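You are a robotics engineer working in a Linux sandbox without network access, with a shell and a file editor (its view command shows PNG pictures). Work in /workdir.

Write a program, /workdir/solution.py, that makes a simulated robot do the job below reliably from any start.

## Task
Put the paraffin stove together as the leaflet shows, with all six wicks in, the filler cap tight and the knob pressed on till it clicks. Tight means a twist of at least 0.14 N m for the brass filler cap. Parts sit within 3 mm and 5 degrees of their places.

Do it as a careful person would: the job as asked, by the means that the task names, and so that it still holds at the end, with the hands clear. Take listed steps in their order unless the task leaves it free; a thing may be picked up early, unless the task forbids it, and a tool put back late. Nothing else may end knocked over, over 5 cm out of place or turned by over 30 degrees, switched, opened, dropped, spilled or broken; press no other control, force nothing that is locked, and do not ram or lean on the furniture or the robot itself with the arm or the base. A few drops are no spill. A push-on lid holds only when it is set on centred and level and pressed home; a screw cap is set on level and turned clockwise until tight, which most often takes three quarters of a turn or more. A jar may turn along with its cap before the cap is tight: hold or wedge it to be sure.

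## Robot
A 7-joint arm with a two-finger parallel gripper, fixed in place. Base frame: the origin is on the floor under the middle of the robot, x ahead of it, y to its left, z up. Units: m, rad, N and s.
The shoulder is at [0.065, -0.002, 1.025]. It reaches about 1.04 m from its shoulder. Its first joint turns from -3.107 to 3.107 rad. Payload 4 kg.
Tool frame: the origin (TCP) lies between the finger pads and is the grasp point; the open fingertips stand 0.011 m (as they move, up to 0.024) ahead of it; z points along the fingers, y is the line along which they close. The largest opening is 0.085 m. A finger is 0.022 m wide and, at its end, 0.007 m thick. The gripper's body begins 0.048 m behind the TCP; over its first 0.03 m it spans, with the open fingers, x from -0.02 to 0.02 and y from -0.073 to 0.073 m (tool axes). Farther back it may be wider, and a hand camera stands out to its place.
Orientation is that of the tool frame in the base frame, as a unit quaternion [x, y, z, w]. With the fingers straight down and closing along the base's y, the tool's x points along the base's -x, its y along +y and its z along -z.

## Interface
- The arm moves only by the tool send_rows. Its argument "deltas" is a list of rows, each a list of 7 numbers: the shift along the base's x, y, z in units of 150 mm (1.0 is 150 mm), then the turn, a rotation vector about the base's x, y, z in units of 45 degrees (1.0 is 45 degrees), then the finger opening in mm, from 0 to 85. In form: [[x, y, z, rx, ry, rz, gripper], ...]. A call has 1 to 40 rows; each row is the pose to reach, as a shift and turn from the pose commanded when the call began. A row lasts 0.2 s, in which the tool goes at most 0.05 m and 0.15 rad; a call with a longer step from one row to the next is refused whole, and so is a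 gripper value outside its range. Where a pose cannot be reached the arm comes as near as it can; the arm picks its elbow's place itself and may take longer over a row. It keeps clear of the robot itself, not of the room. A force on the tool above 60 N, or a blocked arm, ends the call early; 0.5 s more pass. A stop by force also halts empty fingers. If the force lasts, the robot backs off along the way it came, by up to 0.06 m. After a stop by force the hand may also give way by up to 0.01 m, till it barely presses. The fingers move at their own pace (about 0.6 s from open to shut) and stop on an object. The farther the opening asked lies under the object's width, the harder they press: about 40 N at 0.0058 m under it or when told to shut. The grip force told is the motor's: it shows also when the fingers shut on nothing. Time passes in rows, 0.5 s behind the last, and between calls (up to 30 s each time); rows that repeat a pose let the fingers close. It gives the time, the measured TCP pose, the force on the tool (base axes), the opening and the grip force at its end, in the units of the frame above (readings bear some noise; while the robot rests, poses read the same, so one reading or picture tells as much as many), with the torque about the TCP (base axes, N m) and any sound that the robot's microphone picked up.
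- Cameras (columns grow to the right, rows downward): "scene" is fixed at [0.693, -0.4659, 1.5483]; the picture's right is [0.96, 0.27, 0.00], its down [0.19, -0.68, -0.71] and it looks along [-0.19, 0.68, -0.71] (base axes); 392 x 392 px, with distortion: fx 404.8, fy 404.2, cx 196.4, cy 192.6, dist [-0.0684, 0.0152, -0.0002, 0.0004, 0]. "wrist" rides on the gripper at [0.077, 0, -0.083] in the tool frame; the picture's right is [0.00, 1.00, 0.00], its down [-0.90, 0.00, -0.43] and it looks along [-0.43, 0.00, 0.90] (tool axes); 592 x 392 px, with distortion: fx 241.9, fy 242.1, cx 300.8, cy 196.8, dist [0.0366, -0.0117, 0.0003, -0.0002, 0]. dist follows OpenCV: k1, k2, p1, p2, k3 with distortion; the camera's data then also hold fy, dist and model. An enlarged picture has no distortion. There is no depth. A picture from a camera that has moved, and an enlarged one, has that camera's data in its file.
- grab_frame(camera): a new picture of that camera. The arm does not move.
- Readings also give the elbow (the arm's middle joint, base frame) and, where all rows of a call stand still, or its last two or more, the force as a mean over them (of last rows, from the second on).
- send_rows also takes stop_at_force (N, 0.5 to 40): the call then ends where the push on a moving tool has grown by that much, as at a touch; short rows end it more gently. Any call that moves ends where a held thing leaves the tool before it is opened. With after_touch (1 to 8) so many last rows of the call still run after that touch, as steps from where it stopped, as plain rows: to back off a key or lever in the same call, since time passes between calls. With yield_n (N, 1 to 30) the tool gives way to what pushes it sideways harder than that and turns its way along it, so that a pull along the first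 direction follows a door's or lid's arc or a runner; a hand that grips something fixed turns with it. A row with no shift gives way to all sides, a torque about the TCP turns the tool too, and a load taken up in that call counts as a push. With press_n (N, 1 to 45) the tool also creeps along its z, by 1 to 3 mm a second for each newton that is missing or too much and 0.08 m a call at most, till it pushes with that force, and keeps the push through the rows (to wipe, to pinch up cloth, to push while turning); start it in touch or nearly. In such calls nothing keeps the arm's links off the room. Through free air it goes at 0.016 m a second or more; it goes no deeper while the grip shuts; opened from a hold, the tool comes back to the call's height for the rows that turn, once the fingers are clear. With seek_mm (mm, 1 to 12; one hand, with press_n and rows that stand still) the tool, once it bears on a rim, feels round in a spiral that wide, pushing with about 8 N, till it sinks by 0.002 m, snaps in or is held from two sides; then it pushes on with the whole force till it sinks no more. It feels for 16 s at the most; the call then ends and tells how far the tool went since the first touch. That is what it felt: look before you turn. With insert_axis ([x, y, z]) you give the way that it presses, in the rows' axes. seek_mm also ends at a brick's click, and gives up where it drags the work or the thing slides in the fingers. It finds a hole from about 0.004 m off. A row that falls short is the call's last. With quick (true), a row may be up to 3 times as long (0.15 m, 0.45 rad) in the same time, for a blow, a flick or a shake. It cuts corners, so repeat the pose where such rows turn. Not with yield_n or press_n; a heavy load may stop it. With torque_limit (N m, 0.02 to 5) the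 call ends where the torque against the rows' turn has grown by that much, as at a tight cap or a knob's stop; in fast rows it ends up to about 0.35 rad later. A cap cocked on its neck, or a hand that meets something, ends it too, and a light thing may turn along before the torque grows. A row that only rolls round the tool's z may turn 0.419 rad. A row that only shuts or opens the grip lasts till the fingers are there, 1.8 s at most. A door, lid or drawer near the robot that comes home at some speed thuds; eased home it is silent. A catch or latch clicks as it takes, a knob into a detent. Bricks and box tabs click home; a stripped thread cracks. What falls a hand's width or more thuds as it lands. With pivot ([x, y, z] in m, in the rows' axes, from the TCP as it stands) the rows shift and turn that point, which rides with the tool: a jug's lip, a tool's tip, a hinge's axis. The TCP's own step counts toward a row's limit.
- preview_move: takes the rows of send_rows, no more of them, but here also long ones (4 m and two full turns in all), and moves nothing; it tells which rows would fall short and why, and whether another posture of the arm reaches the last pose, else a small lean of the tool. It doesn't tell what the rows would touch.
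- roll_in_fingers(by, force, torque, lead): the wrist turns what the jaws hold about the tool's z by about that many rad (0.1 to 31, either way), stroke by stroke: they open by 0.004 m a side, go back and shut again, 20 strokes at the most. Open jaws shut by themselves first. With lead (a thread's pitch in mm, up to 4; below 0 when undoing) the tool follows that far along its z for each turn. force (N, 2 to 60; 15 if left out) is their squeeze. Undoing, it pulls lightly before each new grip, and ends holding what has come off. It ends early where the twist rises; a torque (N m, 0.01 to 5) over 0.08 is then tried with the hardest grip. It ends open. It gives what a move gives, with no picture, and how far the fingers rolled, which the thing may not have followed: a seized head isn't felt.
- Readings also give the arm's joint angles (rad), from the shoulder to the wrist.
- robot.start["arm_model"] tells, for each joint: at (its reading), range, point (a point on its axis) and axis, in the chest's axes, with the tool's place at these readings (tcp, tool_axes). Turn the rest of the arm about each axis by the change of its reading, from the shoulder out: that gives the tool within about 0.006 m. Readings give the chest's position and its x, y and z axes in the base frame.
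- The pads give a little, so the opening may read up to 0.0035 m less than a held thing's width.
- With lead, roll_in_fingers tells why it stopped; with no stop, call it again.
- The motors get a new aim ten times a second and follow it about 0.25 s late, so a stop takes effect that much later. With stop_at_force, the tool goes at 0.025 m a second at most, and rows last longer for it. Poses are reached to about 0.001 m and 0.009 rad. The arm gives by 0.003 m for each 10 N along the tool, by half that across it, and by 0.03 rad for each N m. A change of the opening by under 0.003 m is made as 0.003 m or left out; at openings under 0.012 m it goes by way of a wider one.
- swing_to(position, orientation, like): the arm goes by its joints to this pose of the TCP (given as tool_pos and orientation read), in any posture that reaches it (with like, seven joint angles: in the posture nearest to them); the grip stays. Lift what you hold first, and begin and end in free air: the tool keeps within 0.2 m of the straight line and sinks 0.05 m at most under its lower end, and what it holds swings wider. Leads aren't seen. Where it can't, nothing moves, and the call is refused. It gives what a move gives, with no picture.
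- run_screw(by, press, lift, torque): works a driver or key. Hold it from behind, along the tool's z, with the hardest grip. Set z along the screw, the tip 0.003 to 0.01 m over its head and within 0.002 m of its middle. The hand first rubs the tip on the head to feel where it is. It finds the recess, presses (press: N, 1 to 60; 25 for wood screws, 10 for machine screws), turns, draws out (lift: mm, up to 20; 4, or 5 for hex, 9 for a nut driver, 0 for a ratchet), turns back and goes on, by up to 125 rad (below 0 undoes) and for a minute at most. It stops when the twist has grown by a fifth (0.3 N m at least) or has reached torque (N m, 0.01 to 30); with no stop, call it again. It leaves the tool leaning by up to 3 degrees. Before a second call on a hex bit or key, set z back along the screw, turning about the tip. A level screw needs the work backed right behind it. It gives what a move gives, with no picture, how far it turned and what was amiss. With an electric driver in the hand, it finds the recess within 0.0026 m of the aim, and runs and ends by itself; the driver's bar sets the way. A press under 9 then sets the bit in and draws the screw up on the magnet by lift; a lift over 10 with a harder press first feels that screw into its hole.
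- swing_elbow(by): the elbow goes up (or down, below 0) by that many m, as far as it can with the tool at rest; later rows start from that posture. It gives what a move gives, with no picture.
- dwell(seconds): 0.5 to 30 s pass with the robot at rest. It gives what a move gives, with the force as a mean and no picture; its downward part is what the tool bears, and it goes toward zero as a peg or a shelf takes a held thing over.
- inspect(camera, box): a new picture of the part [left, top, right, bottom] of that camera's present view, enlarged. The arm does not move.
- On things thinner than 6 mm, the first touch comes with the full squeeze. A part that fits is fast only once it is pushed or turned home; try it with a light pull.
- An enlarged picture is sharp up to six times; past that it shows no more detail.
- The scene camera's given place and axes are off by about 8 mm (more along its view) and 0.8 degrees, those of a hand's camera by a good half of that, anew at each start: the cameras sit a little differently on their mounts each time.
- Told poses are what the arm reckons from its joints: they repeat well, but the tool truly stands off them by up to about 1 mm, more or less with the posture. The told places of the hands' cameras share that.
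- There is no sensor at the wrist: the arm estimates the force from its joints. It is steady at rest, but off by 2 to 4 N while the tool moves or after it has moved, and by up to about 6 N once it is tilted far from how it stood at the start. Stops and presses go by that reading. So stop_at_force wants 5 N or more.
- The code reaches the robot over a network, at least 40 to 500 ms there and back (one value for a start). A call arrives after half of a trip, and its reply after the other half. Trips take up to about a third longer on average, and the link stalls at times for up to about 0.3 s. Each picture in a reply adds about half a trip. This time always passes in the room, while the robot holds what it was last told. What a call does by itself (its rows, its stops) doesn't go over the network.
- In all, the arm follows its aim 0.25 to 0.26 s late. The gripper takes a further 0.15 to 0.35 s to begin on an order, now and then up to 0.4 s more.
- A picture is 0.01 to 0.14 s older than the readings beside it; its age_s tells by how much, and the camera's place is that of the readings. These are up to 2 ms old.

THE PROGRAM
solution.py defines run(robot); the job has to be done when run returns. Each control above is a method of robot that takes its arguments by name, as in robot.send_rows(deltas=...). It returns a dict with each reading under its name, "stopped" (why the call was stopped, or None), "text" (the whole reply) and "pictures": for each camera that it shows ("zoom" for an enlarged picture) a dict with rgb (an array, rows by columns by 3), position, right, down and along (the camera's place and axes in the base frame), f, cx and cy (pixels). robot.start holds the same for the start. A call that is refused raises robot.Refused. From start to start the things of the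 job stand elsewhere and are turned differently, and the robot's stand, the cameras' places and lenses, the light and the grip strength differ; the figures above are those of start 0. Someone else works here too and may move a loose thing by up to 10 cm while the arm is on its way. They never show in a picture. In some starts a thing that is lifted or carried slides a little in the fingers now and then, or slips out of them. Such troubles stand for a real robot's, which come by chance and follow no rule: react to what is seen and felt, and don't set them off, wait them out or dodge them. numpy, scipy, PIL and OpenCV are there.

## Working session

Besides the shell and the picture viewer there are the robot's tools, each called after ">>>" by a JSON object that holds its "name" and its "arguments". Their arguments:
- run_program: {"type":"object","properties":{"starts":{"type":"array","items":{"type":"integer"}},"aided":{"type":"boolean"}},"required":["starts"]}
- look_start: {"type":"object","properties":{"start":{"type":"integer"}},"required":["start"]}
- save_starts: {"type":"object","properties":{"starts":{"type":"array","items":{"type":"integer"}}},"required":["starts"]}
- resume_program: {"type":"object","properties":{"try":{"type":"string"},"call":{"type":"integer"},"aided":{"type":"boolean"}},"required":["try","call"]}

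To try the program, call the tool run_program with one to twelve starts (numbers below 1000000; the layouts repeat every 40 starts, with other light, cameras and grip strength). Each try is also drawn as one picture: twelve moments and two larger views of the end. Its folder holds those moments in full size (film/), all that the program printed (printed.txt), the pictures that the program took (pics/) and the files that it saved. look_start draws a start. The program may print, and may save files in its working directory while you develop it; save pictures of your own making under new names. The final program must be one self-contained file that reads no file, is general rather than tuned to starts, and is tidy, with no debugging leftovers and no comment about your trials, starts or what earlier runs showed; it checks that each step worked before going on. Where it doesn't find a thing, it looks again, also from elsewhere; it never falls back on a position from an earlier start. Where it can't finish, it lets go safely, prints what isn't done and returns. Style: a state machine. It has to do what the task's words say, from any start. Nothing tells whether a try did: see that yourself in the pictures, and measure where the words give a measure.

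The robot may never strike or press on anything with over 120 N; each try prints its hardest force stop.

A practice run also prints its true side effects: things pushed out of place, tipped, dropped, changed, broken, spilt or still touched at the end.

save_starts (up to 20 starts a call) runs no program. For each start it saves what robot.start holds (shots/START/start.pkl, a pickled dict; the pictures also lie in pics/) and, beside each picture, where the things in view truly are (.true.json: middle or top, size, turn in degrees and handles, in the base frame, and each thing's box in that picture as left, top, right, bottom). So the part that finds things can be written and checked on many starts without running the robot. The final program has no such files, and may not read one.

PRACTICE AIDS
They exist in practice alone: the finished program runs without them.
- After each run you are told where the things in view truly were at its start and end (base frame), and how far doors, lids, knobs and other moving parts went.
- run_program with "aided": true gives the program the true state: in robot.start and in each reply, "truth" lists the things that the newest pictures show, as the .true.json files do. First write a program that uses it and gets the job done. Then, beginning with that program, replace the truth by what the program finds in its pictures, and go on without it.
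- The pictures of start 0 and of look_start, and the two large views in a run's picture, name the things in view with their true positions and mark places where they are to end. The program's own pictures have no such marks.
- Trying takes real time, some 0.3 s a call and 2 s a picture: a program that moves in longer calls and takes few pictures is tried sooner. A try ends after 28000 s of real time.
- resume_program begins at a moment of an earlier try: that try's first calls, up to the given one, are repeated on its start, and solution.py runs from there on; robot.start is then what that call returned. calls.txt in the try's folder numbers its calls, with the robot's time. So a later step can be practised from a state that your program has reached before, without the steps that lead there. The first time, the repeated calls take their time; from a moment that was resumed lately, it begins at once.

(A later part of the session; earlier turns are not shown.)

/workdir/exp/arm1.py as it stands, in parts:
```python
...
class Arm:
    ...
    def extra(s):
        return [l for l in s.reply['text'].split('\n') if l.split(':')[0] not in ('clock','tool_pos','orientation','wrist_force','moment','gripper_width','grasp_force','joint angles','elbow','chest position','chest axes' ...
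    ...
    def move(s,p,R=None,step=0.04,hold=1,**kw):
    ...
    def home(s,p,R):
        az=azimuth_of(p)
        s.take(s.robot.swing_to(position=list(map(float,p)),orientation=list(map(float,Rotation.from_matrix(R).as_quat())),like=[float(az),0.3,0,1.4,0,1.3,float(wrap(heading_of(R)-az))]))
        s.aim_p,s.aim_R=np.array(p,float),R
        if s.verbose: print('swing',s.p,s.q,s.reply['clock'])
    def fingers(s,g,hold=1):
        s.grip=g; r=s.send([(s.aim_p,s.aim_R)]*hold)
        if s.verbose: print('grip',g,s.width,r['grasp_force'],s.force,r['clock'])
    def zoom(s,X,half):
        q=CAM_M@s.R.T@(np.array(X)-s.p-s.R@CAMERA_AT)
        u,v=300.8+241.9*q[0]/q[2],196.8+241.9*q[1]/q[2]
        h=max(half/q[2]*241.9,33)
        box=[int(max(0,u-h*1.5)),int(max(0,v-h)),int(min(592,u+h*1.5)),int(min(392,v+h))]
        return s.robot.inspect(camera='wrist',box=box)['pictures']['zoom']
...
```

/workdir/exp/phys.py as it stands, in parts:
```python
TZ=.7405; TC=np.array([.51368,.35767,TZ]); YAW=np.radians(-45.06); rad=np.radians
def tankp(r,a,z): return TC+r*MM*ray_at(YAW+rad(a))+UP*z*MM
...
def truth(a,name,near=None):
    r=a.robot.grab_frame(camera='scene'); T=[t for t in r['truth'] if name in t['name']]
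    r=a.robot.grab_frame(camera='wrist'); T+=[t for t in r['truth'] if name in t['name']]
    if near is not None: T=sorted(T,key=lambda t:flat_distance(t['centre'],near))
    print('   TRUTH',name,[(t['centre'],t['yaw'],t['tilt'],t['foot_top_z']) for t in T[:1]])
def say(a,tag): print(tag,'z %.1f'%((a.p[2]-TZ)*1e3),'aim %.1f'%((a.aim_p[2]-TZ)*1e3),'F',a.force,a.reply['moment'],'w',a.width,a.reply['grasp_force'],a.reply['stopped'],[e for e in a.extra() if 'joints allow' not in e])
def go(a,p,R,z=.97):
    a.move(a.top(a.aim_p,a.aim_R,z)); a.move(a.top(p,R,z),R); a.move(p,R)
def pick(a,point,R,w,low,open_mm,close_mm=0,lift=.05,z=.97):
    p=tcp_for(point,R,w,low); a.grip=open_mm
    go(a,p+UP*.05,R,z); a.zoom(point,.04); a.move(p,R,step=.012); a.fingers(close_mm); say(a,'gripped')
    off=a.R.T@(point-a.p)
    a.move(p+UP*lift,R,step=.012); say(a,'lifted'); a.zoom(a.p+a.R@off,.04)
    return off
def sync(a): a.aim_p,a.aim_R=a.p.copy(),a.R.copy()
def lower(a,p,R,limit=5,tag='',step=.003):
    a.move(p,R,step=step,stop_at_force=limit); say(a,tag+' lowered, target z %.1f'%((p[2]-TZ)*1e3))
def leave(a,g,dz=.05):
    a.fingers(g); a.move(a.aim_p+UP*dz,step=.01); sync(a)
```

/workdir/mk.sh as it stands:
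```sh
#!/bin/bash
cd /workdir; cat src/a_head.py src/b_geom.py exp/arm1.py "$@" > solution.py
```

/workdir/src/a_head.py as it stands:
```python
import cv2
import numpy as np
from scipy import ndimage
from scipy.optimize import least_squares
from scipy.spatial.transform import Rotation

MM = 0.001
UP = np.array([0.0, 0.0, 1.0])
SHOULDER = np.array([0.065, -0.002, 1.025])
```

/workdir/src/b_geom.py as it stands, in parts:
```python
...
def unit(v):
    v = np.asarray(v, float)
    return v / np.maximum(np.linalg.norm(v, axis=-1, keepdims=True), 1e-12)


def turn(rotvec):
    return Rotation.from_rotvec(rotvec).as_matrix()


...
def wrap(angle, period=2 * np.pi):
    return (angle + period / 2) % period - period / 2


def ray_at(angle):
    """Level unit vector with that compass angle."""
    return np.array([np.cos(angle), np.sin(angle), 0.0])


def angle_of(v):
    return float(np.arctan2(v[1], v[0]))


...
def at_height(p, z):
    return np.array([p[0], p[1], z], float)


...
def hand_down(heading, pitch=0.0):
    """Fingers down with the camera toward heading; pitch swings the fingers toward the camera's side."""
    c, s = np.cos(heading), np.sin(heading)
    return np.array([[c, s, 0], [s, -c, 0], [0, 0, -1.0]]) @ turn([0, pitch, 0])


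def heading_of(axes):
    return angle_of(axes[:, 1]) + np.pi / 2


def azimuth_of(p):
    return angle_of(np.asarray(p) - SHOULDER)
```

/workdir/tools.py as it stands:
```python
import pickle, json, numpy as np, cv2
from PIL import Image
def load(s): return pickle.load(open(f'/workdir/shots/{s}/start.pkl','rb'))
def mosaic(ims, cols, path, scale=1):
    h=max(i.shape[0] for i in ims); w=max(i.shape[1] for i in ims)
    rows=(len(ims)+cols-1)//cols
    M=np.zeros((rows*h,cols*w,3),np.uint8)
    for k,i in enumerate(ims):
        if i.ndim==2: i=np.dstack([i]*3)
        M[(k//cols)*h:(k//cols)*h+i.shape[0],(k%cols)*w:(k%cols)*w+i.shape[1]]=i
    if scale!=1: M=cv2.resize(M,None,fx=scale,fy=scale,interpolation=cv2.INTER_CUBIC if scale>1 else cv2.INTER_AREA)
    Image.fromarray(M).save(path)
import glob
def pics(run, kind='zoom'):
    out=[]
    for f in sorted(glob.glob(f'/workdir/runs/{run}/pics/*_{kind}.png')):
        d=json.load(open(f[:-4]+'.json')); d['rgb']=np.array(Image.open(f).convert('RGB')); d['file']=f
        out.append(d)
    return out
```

>>> {"name": "run_program", "arguments": {"starts": [9], "aided": true}}

```text
start 9: the program ran to its end; ended at 297 s after 217 calls; force stops 0; side effects: none; picture: runs/010_start9/film.png
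truly, at the start (base frame, m): stove tank middle [0.513, 0.357, 0.79], turned -45.0 degrees; cotton wick middle [0.15, 0.55, 0.772], turned -31.0 degrees; cotton wick middle [0.186, 0.529, 0.772], turned -31.0 degrees; cotton wick middle [0.222, 0.507, 0.772], turned -31.0 degrees; cotton wick middle [0.258, 0.485, 0.772], turned -31.0 degrees; cotton wick middle [0.172, 0.588, 0.772], turned -31.0 degrees; stove leg middle [0.244, 0.545, 0.818], turned -31.0 degrees; stove leg middle [0.28, 0.523, 0.818], turned -31.0 degrees; stove leg middle [0.316, 0.501, 0.818], turned -31.0 degrees; inner burner sleeve middle [0.602, 0.059, 0.77], turned 116.0 degrees; outer burner sleeve middle [0.531, 0.14, 0.775], turned 48.0 degrees; green chimney middle [0.419, 0.535, 0.787], turned -45.0 degrees; black top ring middle [0.742, 0.163, 0.748], turned -45.0 degrees; pan support middle [0.392, 0.769, 0.755], turned 122.0 degrees; brass filler cap middle [0.725, -0.026, 0.748], turned -64.0 degrees; red wick knob middle [0.651, -0.017, 0.749], turned 7.0 degrees
truly, at the end (base frame, m): stove tank middle [0.51, 0.356, 0.79], turned -46.0 degrees; cotton wick middle [0.518, 0.32, 0.833], turned 102.0 degrees; cotton wick middle [0.53, 0.34, 0.83], turned 125.0 degrees; cotton wick middle [0.519, 0.387, 0.822], turned -49.0 degrees; cotton wick middle [0.477, 0.348, 0.822], turned -83.0 degrees; cotton wick middle [0.501, 0.324, 0.822], turned -49.0 degrees; stove leg middle [0.245, 0.544, 0.818], turned -31.0 degrees; stove leg middle [0.281, 0.523, 0.818], turned -31.0 degrees; stove leg middle [0.317, 0.501, 0.818], turned -31.0 degrees; inner burner sleeve middle [0.507, 0.362, 0.859], turned 149.0 degrees; outer burner sleeve middle [0.514, 0.358, 0.868], turned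 68.0 degrees; green chimney middle [0.511, 0.356, 0.872], turned -62.0 degrees; black top ring middle [0.742, 0.163, 0.748], turned -45.0 degrees; pan support middle [0.392, 0.769, 0.755], turned 122.0 degrees; brass filler cap middle [0.5, 0.255, 0.803], turned -53.0 degrees; red wick knob middle [0.591, 0.333, 0.838], turned 53.0 degrees
.17726401 65.20344958]
   TRUTH wick [([0.501, 0.324, 0.822], -49.0, 0, [0.795, 0.849])]
gripped z 61.8 aim 61.9 F [ 1.8 -0.4  0.6] [0.03, 0.13, 0.3] w 0.0452 44.0 None []
lifted z 111.7 aim 111.9 F [ 1.2  0.  -0.9] [-0.25, 0.01, -0.13] w 0.0452 43.6 None []
   TRUTH inner [([0.602, 0.06, 0.82], 115.0, 0, [0.79, 0.85])]
inner lowered, target z 141.8 z 156.6 aim 156.6 F [ 1.2 -0.4  0.4] [-0.05, 0.18, 0.1] w 0.0452 43.8 stopped in row 13: the force on the tool changed by as much as was asked; the commanded pose now lies on the row's line, as far along as the tool got ["stopped in row 13: the force on the tool changed by as much as was asked; the commanded pose now lies on the row's line, as far along as the tool got"]
foot [3.88734325e-02 6.08894944e-01 9.48095240e+01]
   TRUTH inner [([0.509, 0.362, 0.859], 149.0, 12, [0.823, 0.895])]
gripped z 76.7 aim 76.4 F [ 3.2  0.6 -1.1] [-0.33, 0.4, 0.09] w 0.0041 40.3 None []
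lifted z 126.1 aim 126.4 F [ 0.4 -1.  -1.2] [-0.08, -0.02, -0.03] w 0.0041 40.0 None []
   TRUTH outer [([0.532, 0.14, 0.825], 46.0, 1, [0.789, 0.86])]
   TRUTH outer [([0.513, 0.358, 0.93], 68.0, 1, [0.894, 0.966])]
outer lowered, target z 156.7 z 183.8 aim 183.8 F [ 1.5  1.1 -0.8] [-0.22, 0.17, 0.07] w 0.0041 40.1 stopped in row 19: the force on the tool changed by as much as was asked; the commanded pose now lies on the row's line, as far along as the tool got ["stopped in row 19: the force on the tool changed by as much as was asked; the commanded pose now lies on the row's line, as far along as the tool got"]
foot [ -0.2993596   -0.29805248 107.17043207]
   TRUTH outer [([0.514, 0.358, 0.868], 68.0, 11, [0.824, 0.911])]
gripped z 101.2 aim 101.4 F [ 3.   0.2 -1.3] [-0.11, 0.28, 0.18] w 0.0024 38.7 None []
lifted z 151.1 aim 151.4 F [ 1.7 -1.1 -2.7] [-0.03, 0.06, -0.02] w 0.0024 38.1 None []
   TRUTH chimney [([0.42, 0.535, 0.837], -44.0, 0, [0.79, 0.885])]
   TRUTH chimney [([0.514, 0.356, 0.953], -63.0, 0, [0.905, 1.0])]
chimney lowered, target z 181.2 z 186.4 aim 186.4 F [0.3 0.3 0.9] [-0.21, 0.33, 0.25] w 0.0024 38.7 stopped in row 29: the force on the tool changed by as much as was asked; the commanded pose now lies on the row's line, as far along as the tool got ["stopped in row 29: the force on the tool changed by as much as was asked; the commanded pose now lies on the row's line, as far along as the tool got"]
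foot [-1.51512363 -0.80198922 85.21264481]
   TRUTH chimney [([0.511, 0.356, 0.872], -62.0, 0, [0.825, 0.92])]
clock 296.6
```

```bash
cd /workdir; sed -e 's/stopped in row \([0-9]*\): the force on the tool changed by as much as was asked; the commanded pose now lies on the row.s line, as far along as the tool got/TOUCH\1/g' runs/010_start9/printed.txt | grep -v "^gripped\|^lifted" | head -32 | cut -c1-330; python3 -c "
from tools import *
z=pics('010_start9'); print(len(z))
mosaic([z[i]['rgb'] for i in (2,5,6,7,10,13,16,23)],4,'tmp/m.png',.65)"
```

```text
knob lowered, target z 108.9 z 118.5 aim 118.5 F [ 1.4 -0.8 -1.3] [0.14, 0.0, 0.26] w 0.0275 43.8 TOUCH8 ["TOUCH8"]
press 15 foot 89.3 z 118.2 aim 118.2 F [-4.6 -4.8 15. ] [0.05, 0.11, 0.25] w 0.0275 43.4 None []
press 22 foot 88.1 z 117.0 aim 117.0 F [-6.8 -5.6 22.1] [0.11, 0.14, 0.27] w 0.0272 44.0 None []
press 30 foot 83.5 z 112.3 aim 112.3 F [-7.6 -7.8 29.9] [0.04, 0.21, 0.27] w 0.0272 43.5 None ['heard: snap']
press 38 foot 72.4 z 101.2 aim 101.2 F [-5.3 -6.  35.1] [0.03, 0.24, 0.28] w 0.0272 43.6 None []
press 45 foot 50.8 z 79.6 aim 79.6 F [-7.9 -6.2 45.1] [-0.81, 0.03, 0.03] w 0.0281 40.6 None []
unload z 79.8 aim 102.1 F [ 4.5  2.2 12.2] [-0.33, -0.41, 0.3] w 0.0275 41.4 None []
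unload z 80.0 aim 108.2 F [4.9 2.2 6.9] [0.04, 0.09, 0.22] w 0.0284 40.0 None ['heard: pop']
unload z 80.1 aim 111.7 F [4.6 1.2 2.9] [0.1, 0.19, -0.01] w 0.0284 40.3 None []
unload z 80.4 aim 113.1 F [4.7 0.9 1.5] [0.16, 0.23, -0.02] w 0.0281 40.1 None []
cap lowered, target z 106.3 z 126.0 aim 126.0 F [ 1.2 -1.2 -1.7] [0.01, 0.11, 0.03] w 0.0316 42.5 TOUCH4 ["TOUCH4"]
roll z 123.7 aim 123.7 F [ 1.7  1.5 -0.6] [-0.34, 0.18, -0.03] w 0.0 34.8 the grip shut on nothing ['fingers rolled: 3.665', 'strokes: 2', 'stopped: the grip shut on nothing']
93.3 [ 0.7    0.627  0.091  1.6   -0.065  0.925 -0.452]
   TRUTH cap [([0.498, 0.255, 0.803], -53.0, 180, [0.795, 0.812])]
   TRUTH tank [([0.509, 0.356, 0.79], -46.0, 0, [0.74, 0.84])]
roll z 123.7 aim 123.7 F [ 1.8  1.7 -0.7] [-0.36, 0.18, -0.04] w 0.0 35.0 the jaws are shut, and hold nothing ['fingers rolled: 0.0', 'strokes: 0', 'stopped: the jaws are shut, and hold nothing']
95.9 [ 0.7    0.627  0.091  1.6   -0.065  0.925 -0.452]
   TRUTH cap [([0.498, 0.255, 0.803], -53.0, 180, [0.795, 0.812])]
   TRUTH tank [([0.509, 0.356, 0.79], -46.0, 0, [0.74, 0.84])]
wick lowered, target z 112.8 z 146.0 aim 146.0 F [ 1.8 -0.8  0.6] [0.05, 0.25, 0.15] w 0.01 43.7 TOUCH5 ["TOUCH5"]
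foot [ 0.12051074  0.2420836  85.2094242 ]
   TRUTH wick [([0.511, 0.323, 0.833], -37.0, 79, [0.821, 0.845])]
wick lowered, target z 113.7 z 146.6 aim 146.6 F [ 0.4 -0.5 -0.8] [-0.09, 0.15, 0.23] w 0.01 44.1 TOUCH5 ["TOUCH5"]
foot [ 0.52919458  0.30303598 84.90012693]
   TRUTH wick [([0.527, 0.342, 0.834], 131.0, 77, [0.821, 0.847])]
wick lowered, target z 113.4 z 144.2 aim 144.2 F [ 0.8 -0.4  0.2] [-0.07, 0.1, 0.02] w 0.01 43.6 TOUCH6 ["TOUCH6"]
foot [ 0.20772739 -0.18332201 82.80234207]
   TRUTH wick [([0.518, 0.388, 0.822], -48.0, 0, [0.795, 0.849])]
wick lowered, target z 112.7 z 145.5 aim 145.5 F [ 2.  -0.3 -0.8] [-0.19, 0.17, 0.24] w 0.01 43.9 TOUCH5 ["TOUCH5"]
foot [ 0.53478974 -0.24436454 84.82279905]
   TRUTH wick [([0.486, 0.379, 0.822], -54.0, 0, [0.795, 0.849])]
wick lowered, target z 113.5 z 144.9 aim 144.9 F [1.3 0.8 0.4] [-0.27, 0.15, 0.12] w 0.01 44.1 TOUCH5 ["TOUCH5"]
35
```

View /workdir/tmp/m.png

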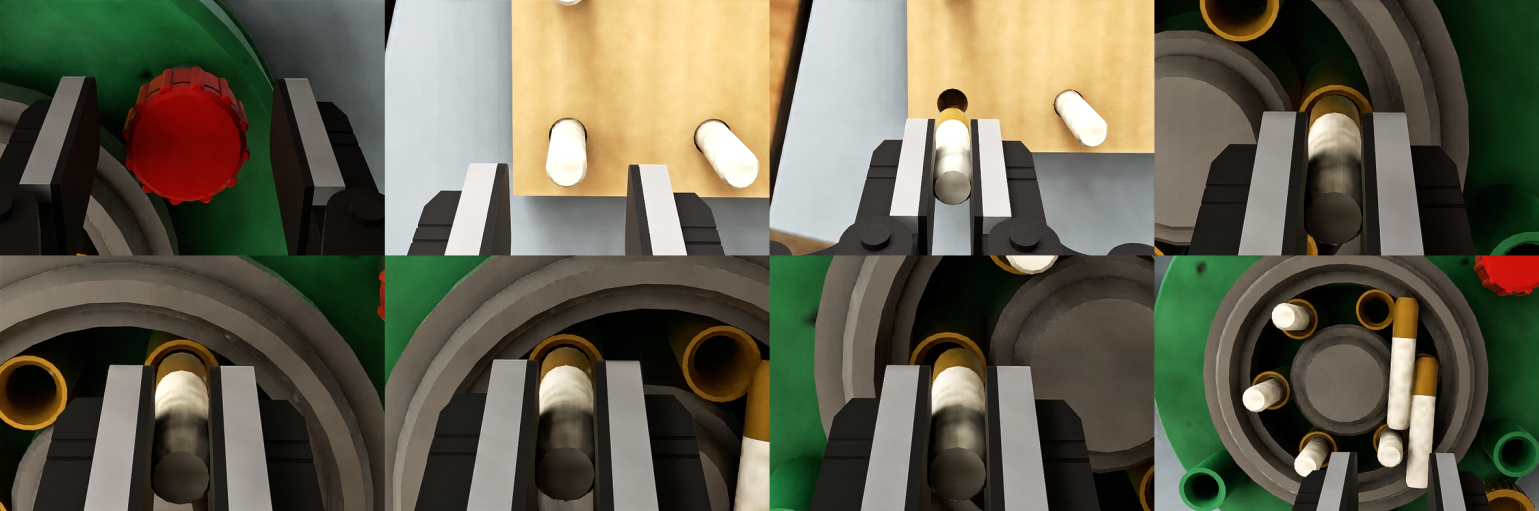

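```bash
cd /workdir
python3 - <<'EOF'
s=open('exp/phys.py').read()
s=s.replace("a.reply['stopped'],[e for e in a.extra() if 'joints allow' not in e]","[e[:40] for e in a.extra() if 'joints allow' not in e]")
open('exp/phys.py','w').write(s)
EOF
cat > exp/e3.py <<'EOF'
def run(robot):
    a=Arm(robot)
    a.move(at_height(a.p,1.15)); a.home([0.4,0.25,1.15],hand_down(.6,.3))
    K=np.array([.65166,-.01645,TZ]); R=hand_down(azimuth_of(K),rad(15))
    off=pick(a,K,R,.028,TZ+.003,44)
    S=tankp(84,30,0); R=hand_down(azimuth_of(S),rad(15))
    go(a,S+UP*.105-R@off,R)
    a.move(S+UP*.0905-R@off,R,step=.002); leave(a,38,.035); a.fingers(0)
    low=R@np.array([-.011,0,.024])
    a.move(S+UP*.115-low,R); say(a,'above'); F0=a.force.copy()
    lower(a,S+UP*.10-low,R,5,'press'); print('corner',(a.p+a.R@low-S)*1e3)
    for f in (8,14,20,25,30,35,40):
        err=np.array([0,0,f])-(a.force-F0)
        a.move(a.aim_p-err*np.array([.3,.3,.65])*MM-unit(at_height(S-SHOULDER,0))*err[2]*.1*MM,step=.003); say(a,'press %d'%f); print('    ',np.round((a.p+a.R@low-S)*1e3,1),np.round((a.aim_p-a.p)*1e3,1))
        if 'snap' in a.reply['text']: print(a.reply.keys()); break
    a.move(S+UP*.14-low,R,step=.006); sync(a); truth(a,'knob'); truth(a,'tank')
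    for k,(w,ang) in enumerate(zip([(.3173,.5018),(.2813,.5238),(.2453,.5458)],(90,210,330))):
        K=np.array([w[0],w[1],TZ+.005]); R=hand_down(rad(59),rad(15))
        off=pick(a,K,R,.018,TZ+.122,30,0,lift=.04); truth(a,'leg',K); a.zoom(a.p+a.R@off,.02)
        S=tankp(82,ang,0); R=hand_down(azimuth_of(S),rad(15))
        go(a,S+UP*.095-R@off,R,1.04); a.zoom(S+UP*.09,.025); truth(a,'leg',S)
        lower(a,S+UP*.045-R@off,R,5,'leg'); print('foot',(a.p+a.R@off-S)*1e3)
        leave(a,26); truth(a,'leg',S)
    K=np.array([.7436,.16305,TZ]); yaw=rad(-45)
    G=K+.1031*ray_at(yaw+rad(270)); R=hand_down(yaw+rad(270)+np.pi/2,0)
    print('rel',wrap(heading_of(R)-azimuth_of(G)))
    off=pick(a,G,R,.003,TZ+.0045,16,0,z=1.04); off=off+a.R.T@(K-G); truth(a,'ring'); a.robot.grab_frame(camera='wrist'); a.robot.inspect(camera='wrist',box=[0,0,592,392])
    go(a,TC+UP*.23-R@off,R,1.04); truth(a,'ring'); a.robot.inspect(camera='wrist',box=[0,0,592,392])
    lower(a,TC+UP*.18-R@off,R,5,'ring'); print('foot',(a.p+a.R@off-TC)*1e3); truth(a,'ring'); leave(a,14); truth(a,'ring'); a.zoom(TC+UP*.2,.12)
    K=np.array([.3932,.7699,TZ]); b=rad(32); R=hand_down(b,rad(30)); G=K-ray_at(b)*.024
    off=pick(a,G,R,.005,TZ+.008,20,0,z=1.04); off=off+a.R.T@(K-G); truth(a,'pan'); a.robot.inspect(camera='wrist',box=[100,0,500,392])
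    a.move(a.aim_p+[0,-.15,.2]); R=hand_down(YAW+rad(90),rad(30))
    go(a,TC+UP*.23-R@off,R,1.04); truth(a,'pan'); a.robot.inspect(camera='wrist',box=[100,0,500,392])
    lower(a,TC+UP*.17-R@off,R,5,'pan'); print('foot',(a.p+a.R@off-TC)*1e3); leave(a,16); truth(a,'pan'); a.zoom(TC+UP*.2,.12)
EOF
./mk.sh exp/phys.py exp/e3.py
```

```text
(no output)
```

>>> {"name": "run_program", "arguments": {"starts": [9], "aided": true}}

```text
start 9: the program ran to its end; ended at 163 s after 144 calls; force stops 0; side effects: ps outer on the floor; picture: runs/011_start9/film.png
truly, at the start (base frame, m): stove tank middle [0.513, 0.357, 0.79], turned -45.0 degrees; cotton wick middle [0.15, 0.55, 0.772], turned -31.0 degrees; cotton wick middle [0.186, 0.529, 0.772], turned -31.0 degrees; cotton wick middle [0.222, 0.507, 0.772], turned -31.0 degrees; cotton wick middle [0.258, 0.485, 0.772], turned -31.0 degrees; cotton wick middle [0.172, 0.588, 0.772], turned -31.0 degrees; stove leg middle [0.244, 0.545, 0.818], turned -31.0 degrees; stove leg middle [0.28, 0.523, 0.818], turned -31.0 degrees; stove leg middle [0.316, 0.501, 0.818], turned -31.0 degrees; inner burner sleeve middle [0.602, 0.059, 0.77], turned 116.0 degrees; outer burner sleeve middle [0.531, 0.14, 0.775], turned 48.0 degrees; green chimney middle [0.419, 0.535, 0.787], turned -45.0 degrees; black top ring middle [0.742, 0.163, 0.748], turned -45.0 degrees; pan support middle [0.392, 0.769, 0.755], turned 122.0 degrees; brass filler cap middle [0.725, -0.026, 0.748], turned -64.0 degrees; red wick knob middle [0.651, -0.017, 0.749], turned 7.0 degrees
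truly, at the end (base frame, m): stove tank middle [0.513, 0.357, 0.79], turned -45.0 degrees; cotton wick middle [0.15, 0.55, 0.772], turned -31.0 degrees; cotton wick middle [0.186, 0.529, 0.772], turned -31.0 degrees; cotton wick middle [0.222, 0.507, 0.772], turned -31.0 degrees; cotton wick middle [0.258, 0.485, 0.772], turned -31.0 degrees; cotton wick middle [0.294, 0.464, 0.772], turned -31.0 degrees; cotton wick middle [0.172, 0.588, 0.772], turned -31.0 degrees; stove leg middle [0.661, 0.253, 0.748], turned -69.0 degrees; stove leg middle [0.434, 0.377, 0.868], turned -46.0 degrees; stove leg middle [0.571, 0.415, 0.868], turned -52.0 degrees; inner burner sleeve middle [0.602, 0.059, 0.77], turned 116.0 degrees; green chimney middle [0.419, 0.535, 0.787], turned -45.0 degrees; black top ring middle [0.551, 0.232, 0.8], turned -86.0 degrees; pan support middle [0.51, 0.359, 0.862], turned 137.0 degrees; brass filler cap middle [0.725, -0.026, 0.748], turned -64.0 degrees; red wick knob middle [0.594, 0.335, 0.837], turned 42.0 degrees
 0.981])]
leg lowered, target z 188.5 z 198.6 aim 198.6 F [ 1.9 -3.  -1. ] [0.31, 0.14, 0.13] w 0.0177 43.6 ['stopped in row 17: the force on the tool']
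foot [ 1.16661224  0.7865598  55.09986949]
   TRUTH leg [([0.57, 0.415, 0.868], -50.0, 0, [0.795, 0.942])]
gripped z 148.3 aim 148.4 F [ 2.7 -0.2 -0.1] [-0.03, 0.18, 0.15] w 0.0177 43.6 []
lifted z 188.2 aim 188.4 F [ 2.1 -0.1 -2.1] [0.03, 0.28, -0.07] w 0.0177 44.1 []
   TRUTH leg [([0.28, 0.523, 0.858], -31.0, 0, [0.785, 0.932])]
   TRUTH leg [([0.434, 0.379, 0.908], -44.0, 0, [0.834, 0.981])]
leg lowered, target z 188.3 z 198.2 aim 198.2 F [ 1.8 -0.2 -1.3] [0.05, 0.11, 0.17] w 0.0177 44.7 ['stopped in row 16: the force on the tool']
foot [ 0.65444139  0.56513116 54.89206996]
   TRUTH leg [([0.433, 0.378, 0.868], -44.0, 0, [0.795, 0.942])]
gripped z 147.9 aim 148.4 F [ 1.4 -0.6  0.1] [0.0, 0.02, 0.18] w 0.0177 44.0 []
lifted z 188.0 aim 188.4 F [ 1.5 -0.5 -1. ] [-0.01, 0.11, -0.05] w 0.0177 43.8 []
   TRUTH leg [([0.244, 0.545, 0.858], -31.0, 0, [0.785, 0.932])]
   TRUTH leg [([0.528, 0.279, 0.908], -59.0, 5, [0.834, 0.983])]
leg lowered, target z 187.9 z 227.8 aim 227.8 F [ 3.4 -0.2  0.3] [-0.06, 0.34, 0.19] w 0.0177 43.6 ['stopped in row 6: the force on the tool ']
foot [ 0.45929082  0.6278986  84.90927795]
   TRUTH leg [([0.661, 0.253, 0.748], -69.0, 89, [0.735, 0.76])]
rel -0.9363747210258948
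gripped z 28.5 aim 28.8 F [ 1.2  0.8 -0.4] [-0.18, 0.08, 0.12] w 0.002 37.8 []
lifted z 78.1 aim 78.8 F [ 1.3 -1.  -3.4] [-0.07, 0.27, -0.05] w 0.002 37.6 []
   TRUTH ring [([0.743, 0.162, 0.795], -45.0, 2, [0.784, 0.807])]
   TRUTH ring [([0.514, 0.356, 0.975], -45.0, 2, [0.963, 0.986])]
ring lowered, target z 208.0 z 217.7 aim 217.7 F [ 2.2 -0.1 -2.8] [-0.14, 0.35, -0.11] w 0.002 38.3 ['stopped in row 16: the force on the tool']
foot [ 8.82160473e-01 -1.67223079e-01  1.90311151e+02]
   TRUTH ring [([0.515, 0.357, 0.938], -45.0, 1, [0.928, 0.948])]
   TRUTH ring [([0.552, 0.232, 0.8], -85.0, 31, [0.731, 0.87])]
gripped z 34.0 aim 34.6 F [ 1.3  1.2 -0.5] [-0.12, -0.01, 0.24] w 0.006 43.1 []
lifted z 84.0 aim 84.6 F [ 1.5  0.4 -2.7] [-0.15, 0.17, 0.05] w 0.006 42.8 []
   TRUTH pan [([0.392, 0.769, 0.805], 122.0, 0, [0.789, 0.821])]
   TRUTH pan [([0.513, 0.356, 0.985], 135.0, 0, [0.969, 1.001])]
pan lowered, target z 203.7 z 203.4 aim 203.7 F [ 2.2  0.6 -1.7] [-0.29, 0.24, 0.34] w 0.006 43.3 []
foot [-4.48227477e-01  4.26798561e-02  1.69546865e+02]
   TRUTH pan [([0.51, 0.359, 0.862], 137.0, 16, [0.821, 0.902])]
```

```bash
cd /workdir; head -24 runs/011_start9/printed.txt | cut -c1-260; python3 -c "
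from tools import *
z=pics('011_start9'); print(len(z))
mosaic([z[i]['rgb'] for i in (3,4,5,11,12,13,16,17,19,20,21,22)],4,'tmp/m.png',.65)"
```

```text
gripped z 28.9 aim 28.9 F [ 1.4 -0.4  0. ] [-0.03, 0.18, 0.26] w 0.0275 44.1 []
lifted z 79.1 aim 78.9 F [ 2.3  0.  -1.7] [-0.1, 0.21, -0.08] w 0.0275 43.6 []
above z 140.8 aim 141.0 F [ 2.  -1.2 -1.4] [0.03, 0.17, 0.34] w 0.0 35.5 []
press lowered, target z 126.0 z 132.9 aim 132.9 F [ 1.3 -1.9 -0.5] [0.26, 0.1, 0.33] w 0.0 34.2 ['stopped in row 6: the force on the tool ']
corner [ -6.03158851  -0.44492952 157.10761412]
press 8 z 132.8 aim 128.3 F [ 1.9 -1.5  4.7] [0.3, 0.09, 0.21] w 0.0 34.0 []
     [ -6.7  -0.9 156.9] [-0.3 -0.2 -4.5]
press 14 z 132.7 aim 123.1 F [ 0.3 -2.5 11. ] [0.25, 0.16, 0.21] w 0.0 33.9 []
     [ -6.3  -0.7 156.8] [-1.4 -1.  -9.6]
press 20 z 132.6 aim 118.2 F [ 1.  -2.6 15.4] [0.25, 0.17, 0.22] w 0.0 34.0 []
     [ -6.6  -0.8 156.6] [ -2.5  -1.8 -14.4]
press 25 z 131.7 aim 112.9 F [-0.5 -2.6 20.9] [0.11, 0.28, 0.32] w 0.0 34.2 ['heard: snap']
     [ -7.3  -1.2 155.7] [ -2.8  -2.3 -18.8]
dict_keys(['stopped', 'text', 'clock', 'tool_pos', 'orientation', 'wrist_force', 'moment', 'gripper_width', 'grasp_force', 'joint angles', 'elbow', "joints allow a turn about the tool's z of", 'chest position', 'chest axes', 'heard', 'truth', 'pictures'])
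   TRUTH knob [([0.594, 0.335, 0.837], 42.0, 0, [0.828, 0.846])]
   TRUTH tank [([0.513, 0.357, 0.79], -45.0, 0, [0.74, 0.84])]
gripped z 148.5 aim 148.4 F [ 2.5  0.3 -0.1] [-0.11, 0.2, 0.29] w 0.0177 43.7 []
lifted z 188.3 aim 188.4 F [ 1.1 -0.4 -1.8] [0.05, 0.01, -0.01] w 0.0177 43.6 []
   TRUTH leg [([0.317, 0.502, 0.858], -31.0, 0, [0.785, 0.932])]
   TRUTH leg [([0.572, 0.416, 0.908], -50.0, 1, [0.834, 0.981])]
leg lowered, target z 188.5 z 198.6 aim 198.6 F [ 1.9 -3.  -1. ] [0.31, 0.14, 0.13] w 0.0177 43.6 ['stopped in row 17: the force on the tool']
foot [ 1.16661224  0.7865598  55.09986949]
   TRUTH leg [([0.57, 0.415, 0.868], -50.0, 0, [0.795, 0.942])]
gripped z 148.3 aim 148.4 F [ 2.7 -0.2 -0.1] [-0.03, 0.18, 0.15] w 0.0177 43.6 []
24
```

View /workdir/tmp/m.png

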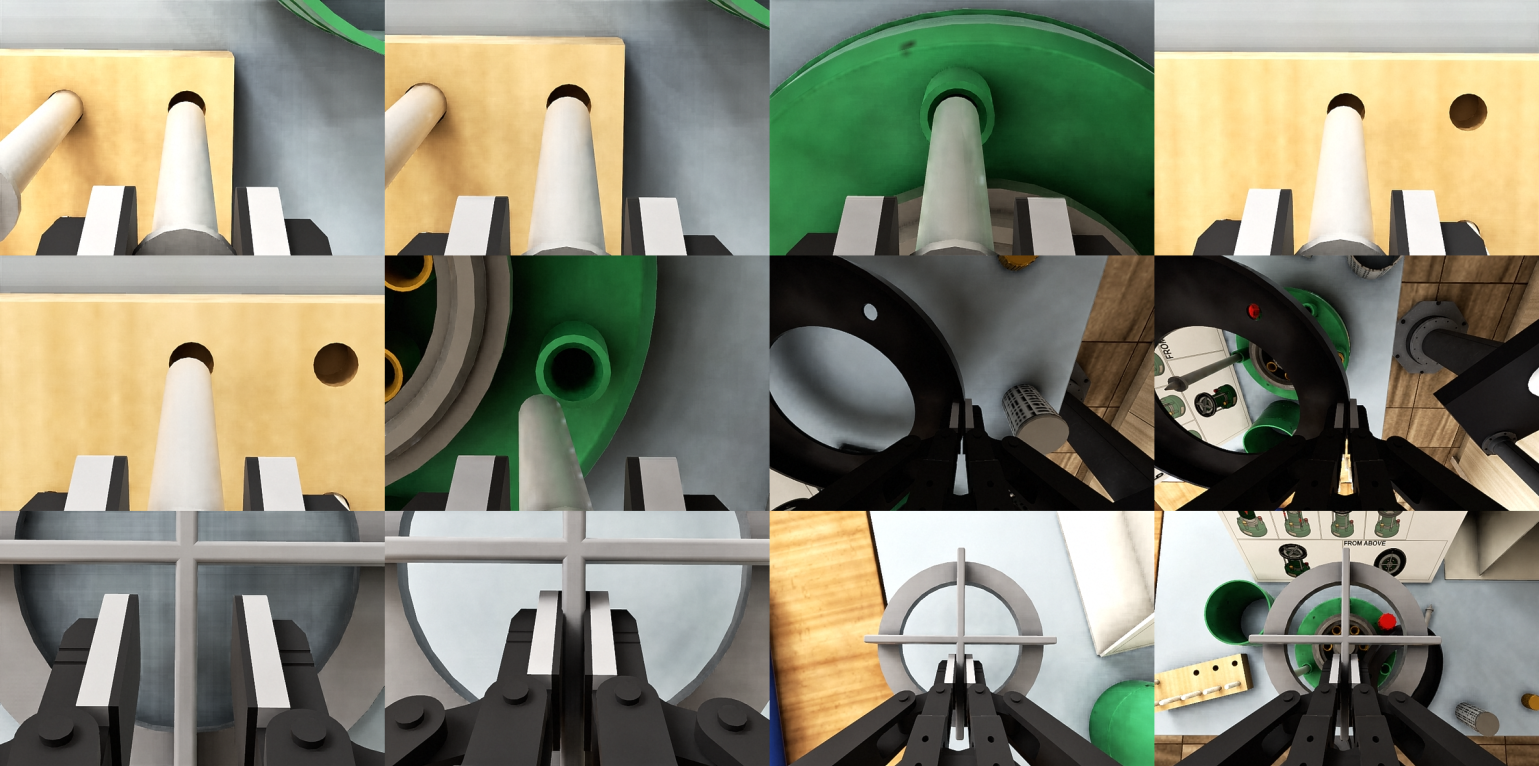

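```bash
cd /workdir
cat > exp/e3.py <<'EOF'
def run(robot):
    a=Arm(robot); S=[]
    a.move(at_height(a.p,1.15)); a.home([0.4,0.25,1.15],hand_down(.6,.3))
    sc=robot.start['pictures']['scene']
    P=np.array([.5,.05,.98]); d=unit(P-UP*-.06-sc['position']); h=angle_of(d)
    for hd,g in ((h-np.pi/2,85),(h-np.pi/2,10),(h,85),(h,40),(h,5)):
        R=hand_down(hd)
        side=unit(np.cross(UP,d)); R=turn(side*.6)@R if True else R
        a.grip=g; a.move(P,R); a.fingers(g)
        q=np.array([sc['right'],sc['down'],sc['along']])@(P-R[:,2]*.07-sc['position']); u,v=q[:2]/q[2]*sc['f']+[sc['cx'],sc['cy']]
        z=robot.inspect(camera='scene',box=[int(max(0,u-75)),int(max(0,v-75)),int(u+75),int(v+75)])['pictures']['zoom']
        S.append(dict(tag='scene',p=a.p,R=a.R,w=a.width,**z))
        z=robot.inspect(camera='wrist',box=[0,0,592,392])['pictures']['zoom']
        S.append(dict(tag='wrist',p=a.p,R=a.R,w=a.width,**z))
    a.move([.5,.3,1.05],hand_down(rad(42),rad(25)))
    a.move([.57,.36,.97],hand_down(rad(42),rad(80)))
    for box in ([100,0,500,330],[290,170,420,290],[180,170,310,290]):
        z=robot.inspect(camera='wrist',box=box)['pictures']['zoom']; S.append(dict(tag='leaf',p=a.p,R=a.R,w=a.width,**z))
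    a.move([.5,.3,1.15],hand_down(rad(42),rad(25)))
    z=robot.inspect(camera='wrist',box=[0,0,592,392])['pictures']['zoom']; S.append(dict(tag='leaf',p=a.p,R=a.R,w=a.width,**z))
    pickle.dump(S,open('shots.pkl','wb'))
EOF
./mk.sh exp/phys.py exp/e3.py
```

```text
(no output)
```

>>> {"name": "run_program", "arguments": {"starts": [0], "aided": true}}

```text
start 0: the program ran to its end; ended at 38 s after 29 calls; force stops 0; side effects: none; picture: runs/012_start0/film.png
truly, at the start (base frame, m): stove tank middle [0.576, 0.366, 0.79], turned -48.0 degrees; cotton wick middle [0.235, 0.527, 0.772], turned -44.0 degrees; cotton wick middle [0.265, 0.498, 0.772], turned -44.0 degrees; cotton wick middle [0.295, 0.468, 0.772], turned -44.0 degrees; cotton wick middle [0.325, 0.439, 0.772], turned -44.0 degrees; cotton wick middle [0.355, 0.41, 0.772], turned -44.0 degrees; cotton wick middle [0.265, 0.558, 0.772], turned -44.0 degrees; stove leg middle [0.326, 0.5, 0.818], turned -44.0 degrees; stove leg middle [0.356, 0.47, 0.818], turned -44.0 degrees; stove leg middle [0.386, 0.441, 0.818], turned -44.0 degrees; inner burner sleeve middle [0.55, 0.174, 0.77], turned -64.0 degrees; outer burner sleeve middle [0.641, 0.137, 0.775], turned -44.0 degrees; green chimney middle [0.463, 0.529, 0.787], turned -43.0 degrees; black top ring middle [0.828, 0.17, 0.748], turned -44.0 degrees; pan support middle [0.38, 0.693, 0.755], turned 145.0 degrees; brass filler cap middle [0.799, -0.022, 0.748], turned 68.0 degrees
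truly, at the end (base frame, m): stove tank middle [0.576, 0.366, 0.79], turned -48.0 degrees; cotton wick middle [0.235, 0.527, 0.772], turned -44.0 degrees; cotton wick middle [0.265, 0.498, 0.772], turned -44.0 degrees; cotton wick middle [0.295, 0.468, 0.772], turned -44.0 degrees; cotton wick middle [0.325, 0.439, 0.772], turned -44.0 degrees; cotton wick middle [0.355, 0.41, 0.772], turned -44.0 degrees; cotton wick middle [0.265, 0.558, 0.772], turned -44.0 degrees; stove leg middle [0.326, 0.5, 0.818], turned -44.0 degrees; stove leg middle [0.356, 0.47, 0.818], turned -44.0 degrees; stove leg middle [0.386, 0.441, 0.818], turned -44.0 degrees; inner burner sleeve middle [0.55, 0.174, 0.77], turned -64.0 degrees; outer burner sleeve middle [0.641, 0.137, 0.775], turned -44.0 degrees; green chimney middle [0.463, 0.529, 0.787], turned -43.0 degrees; black top ring middle [0.828, 0.17, 0.748], turned -44.0 degrees; pan support middle [0.38, 0.693, 0.755], turned 145.0 degrees; brass filler cap middle [0.799, -0.022, 0.748], turned 68.0 degrees
```

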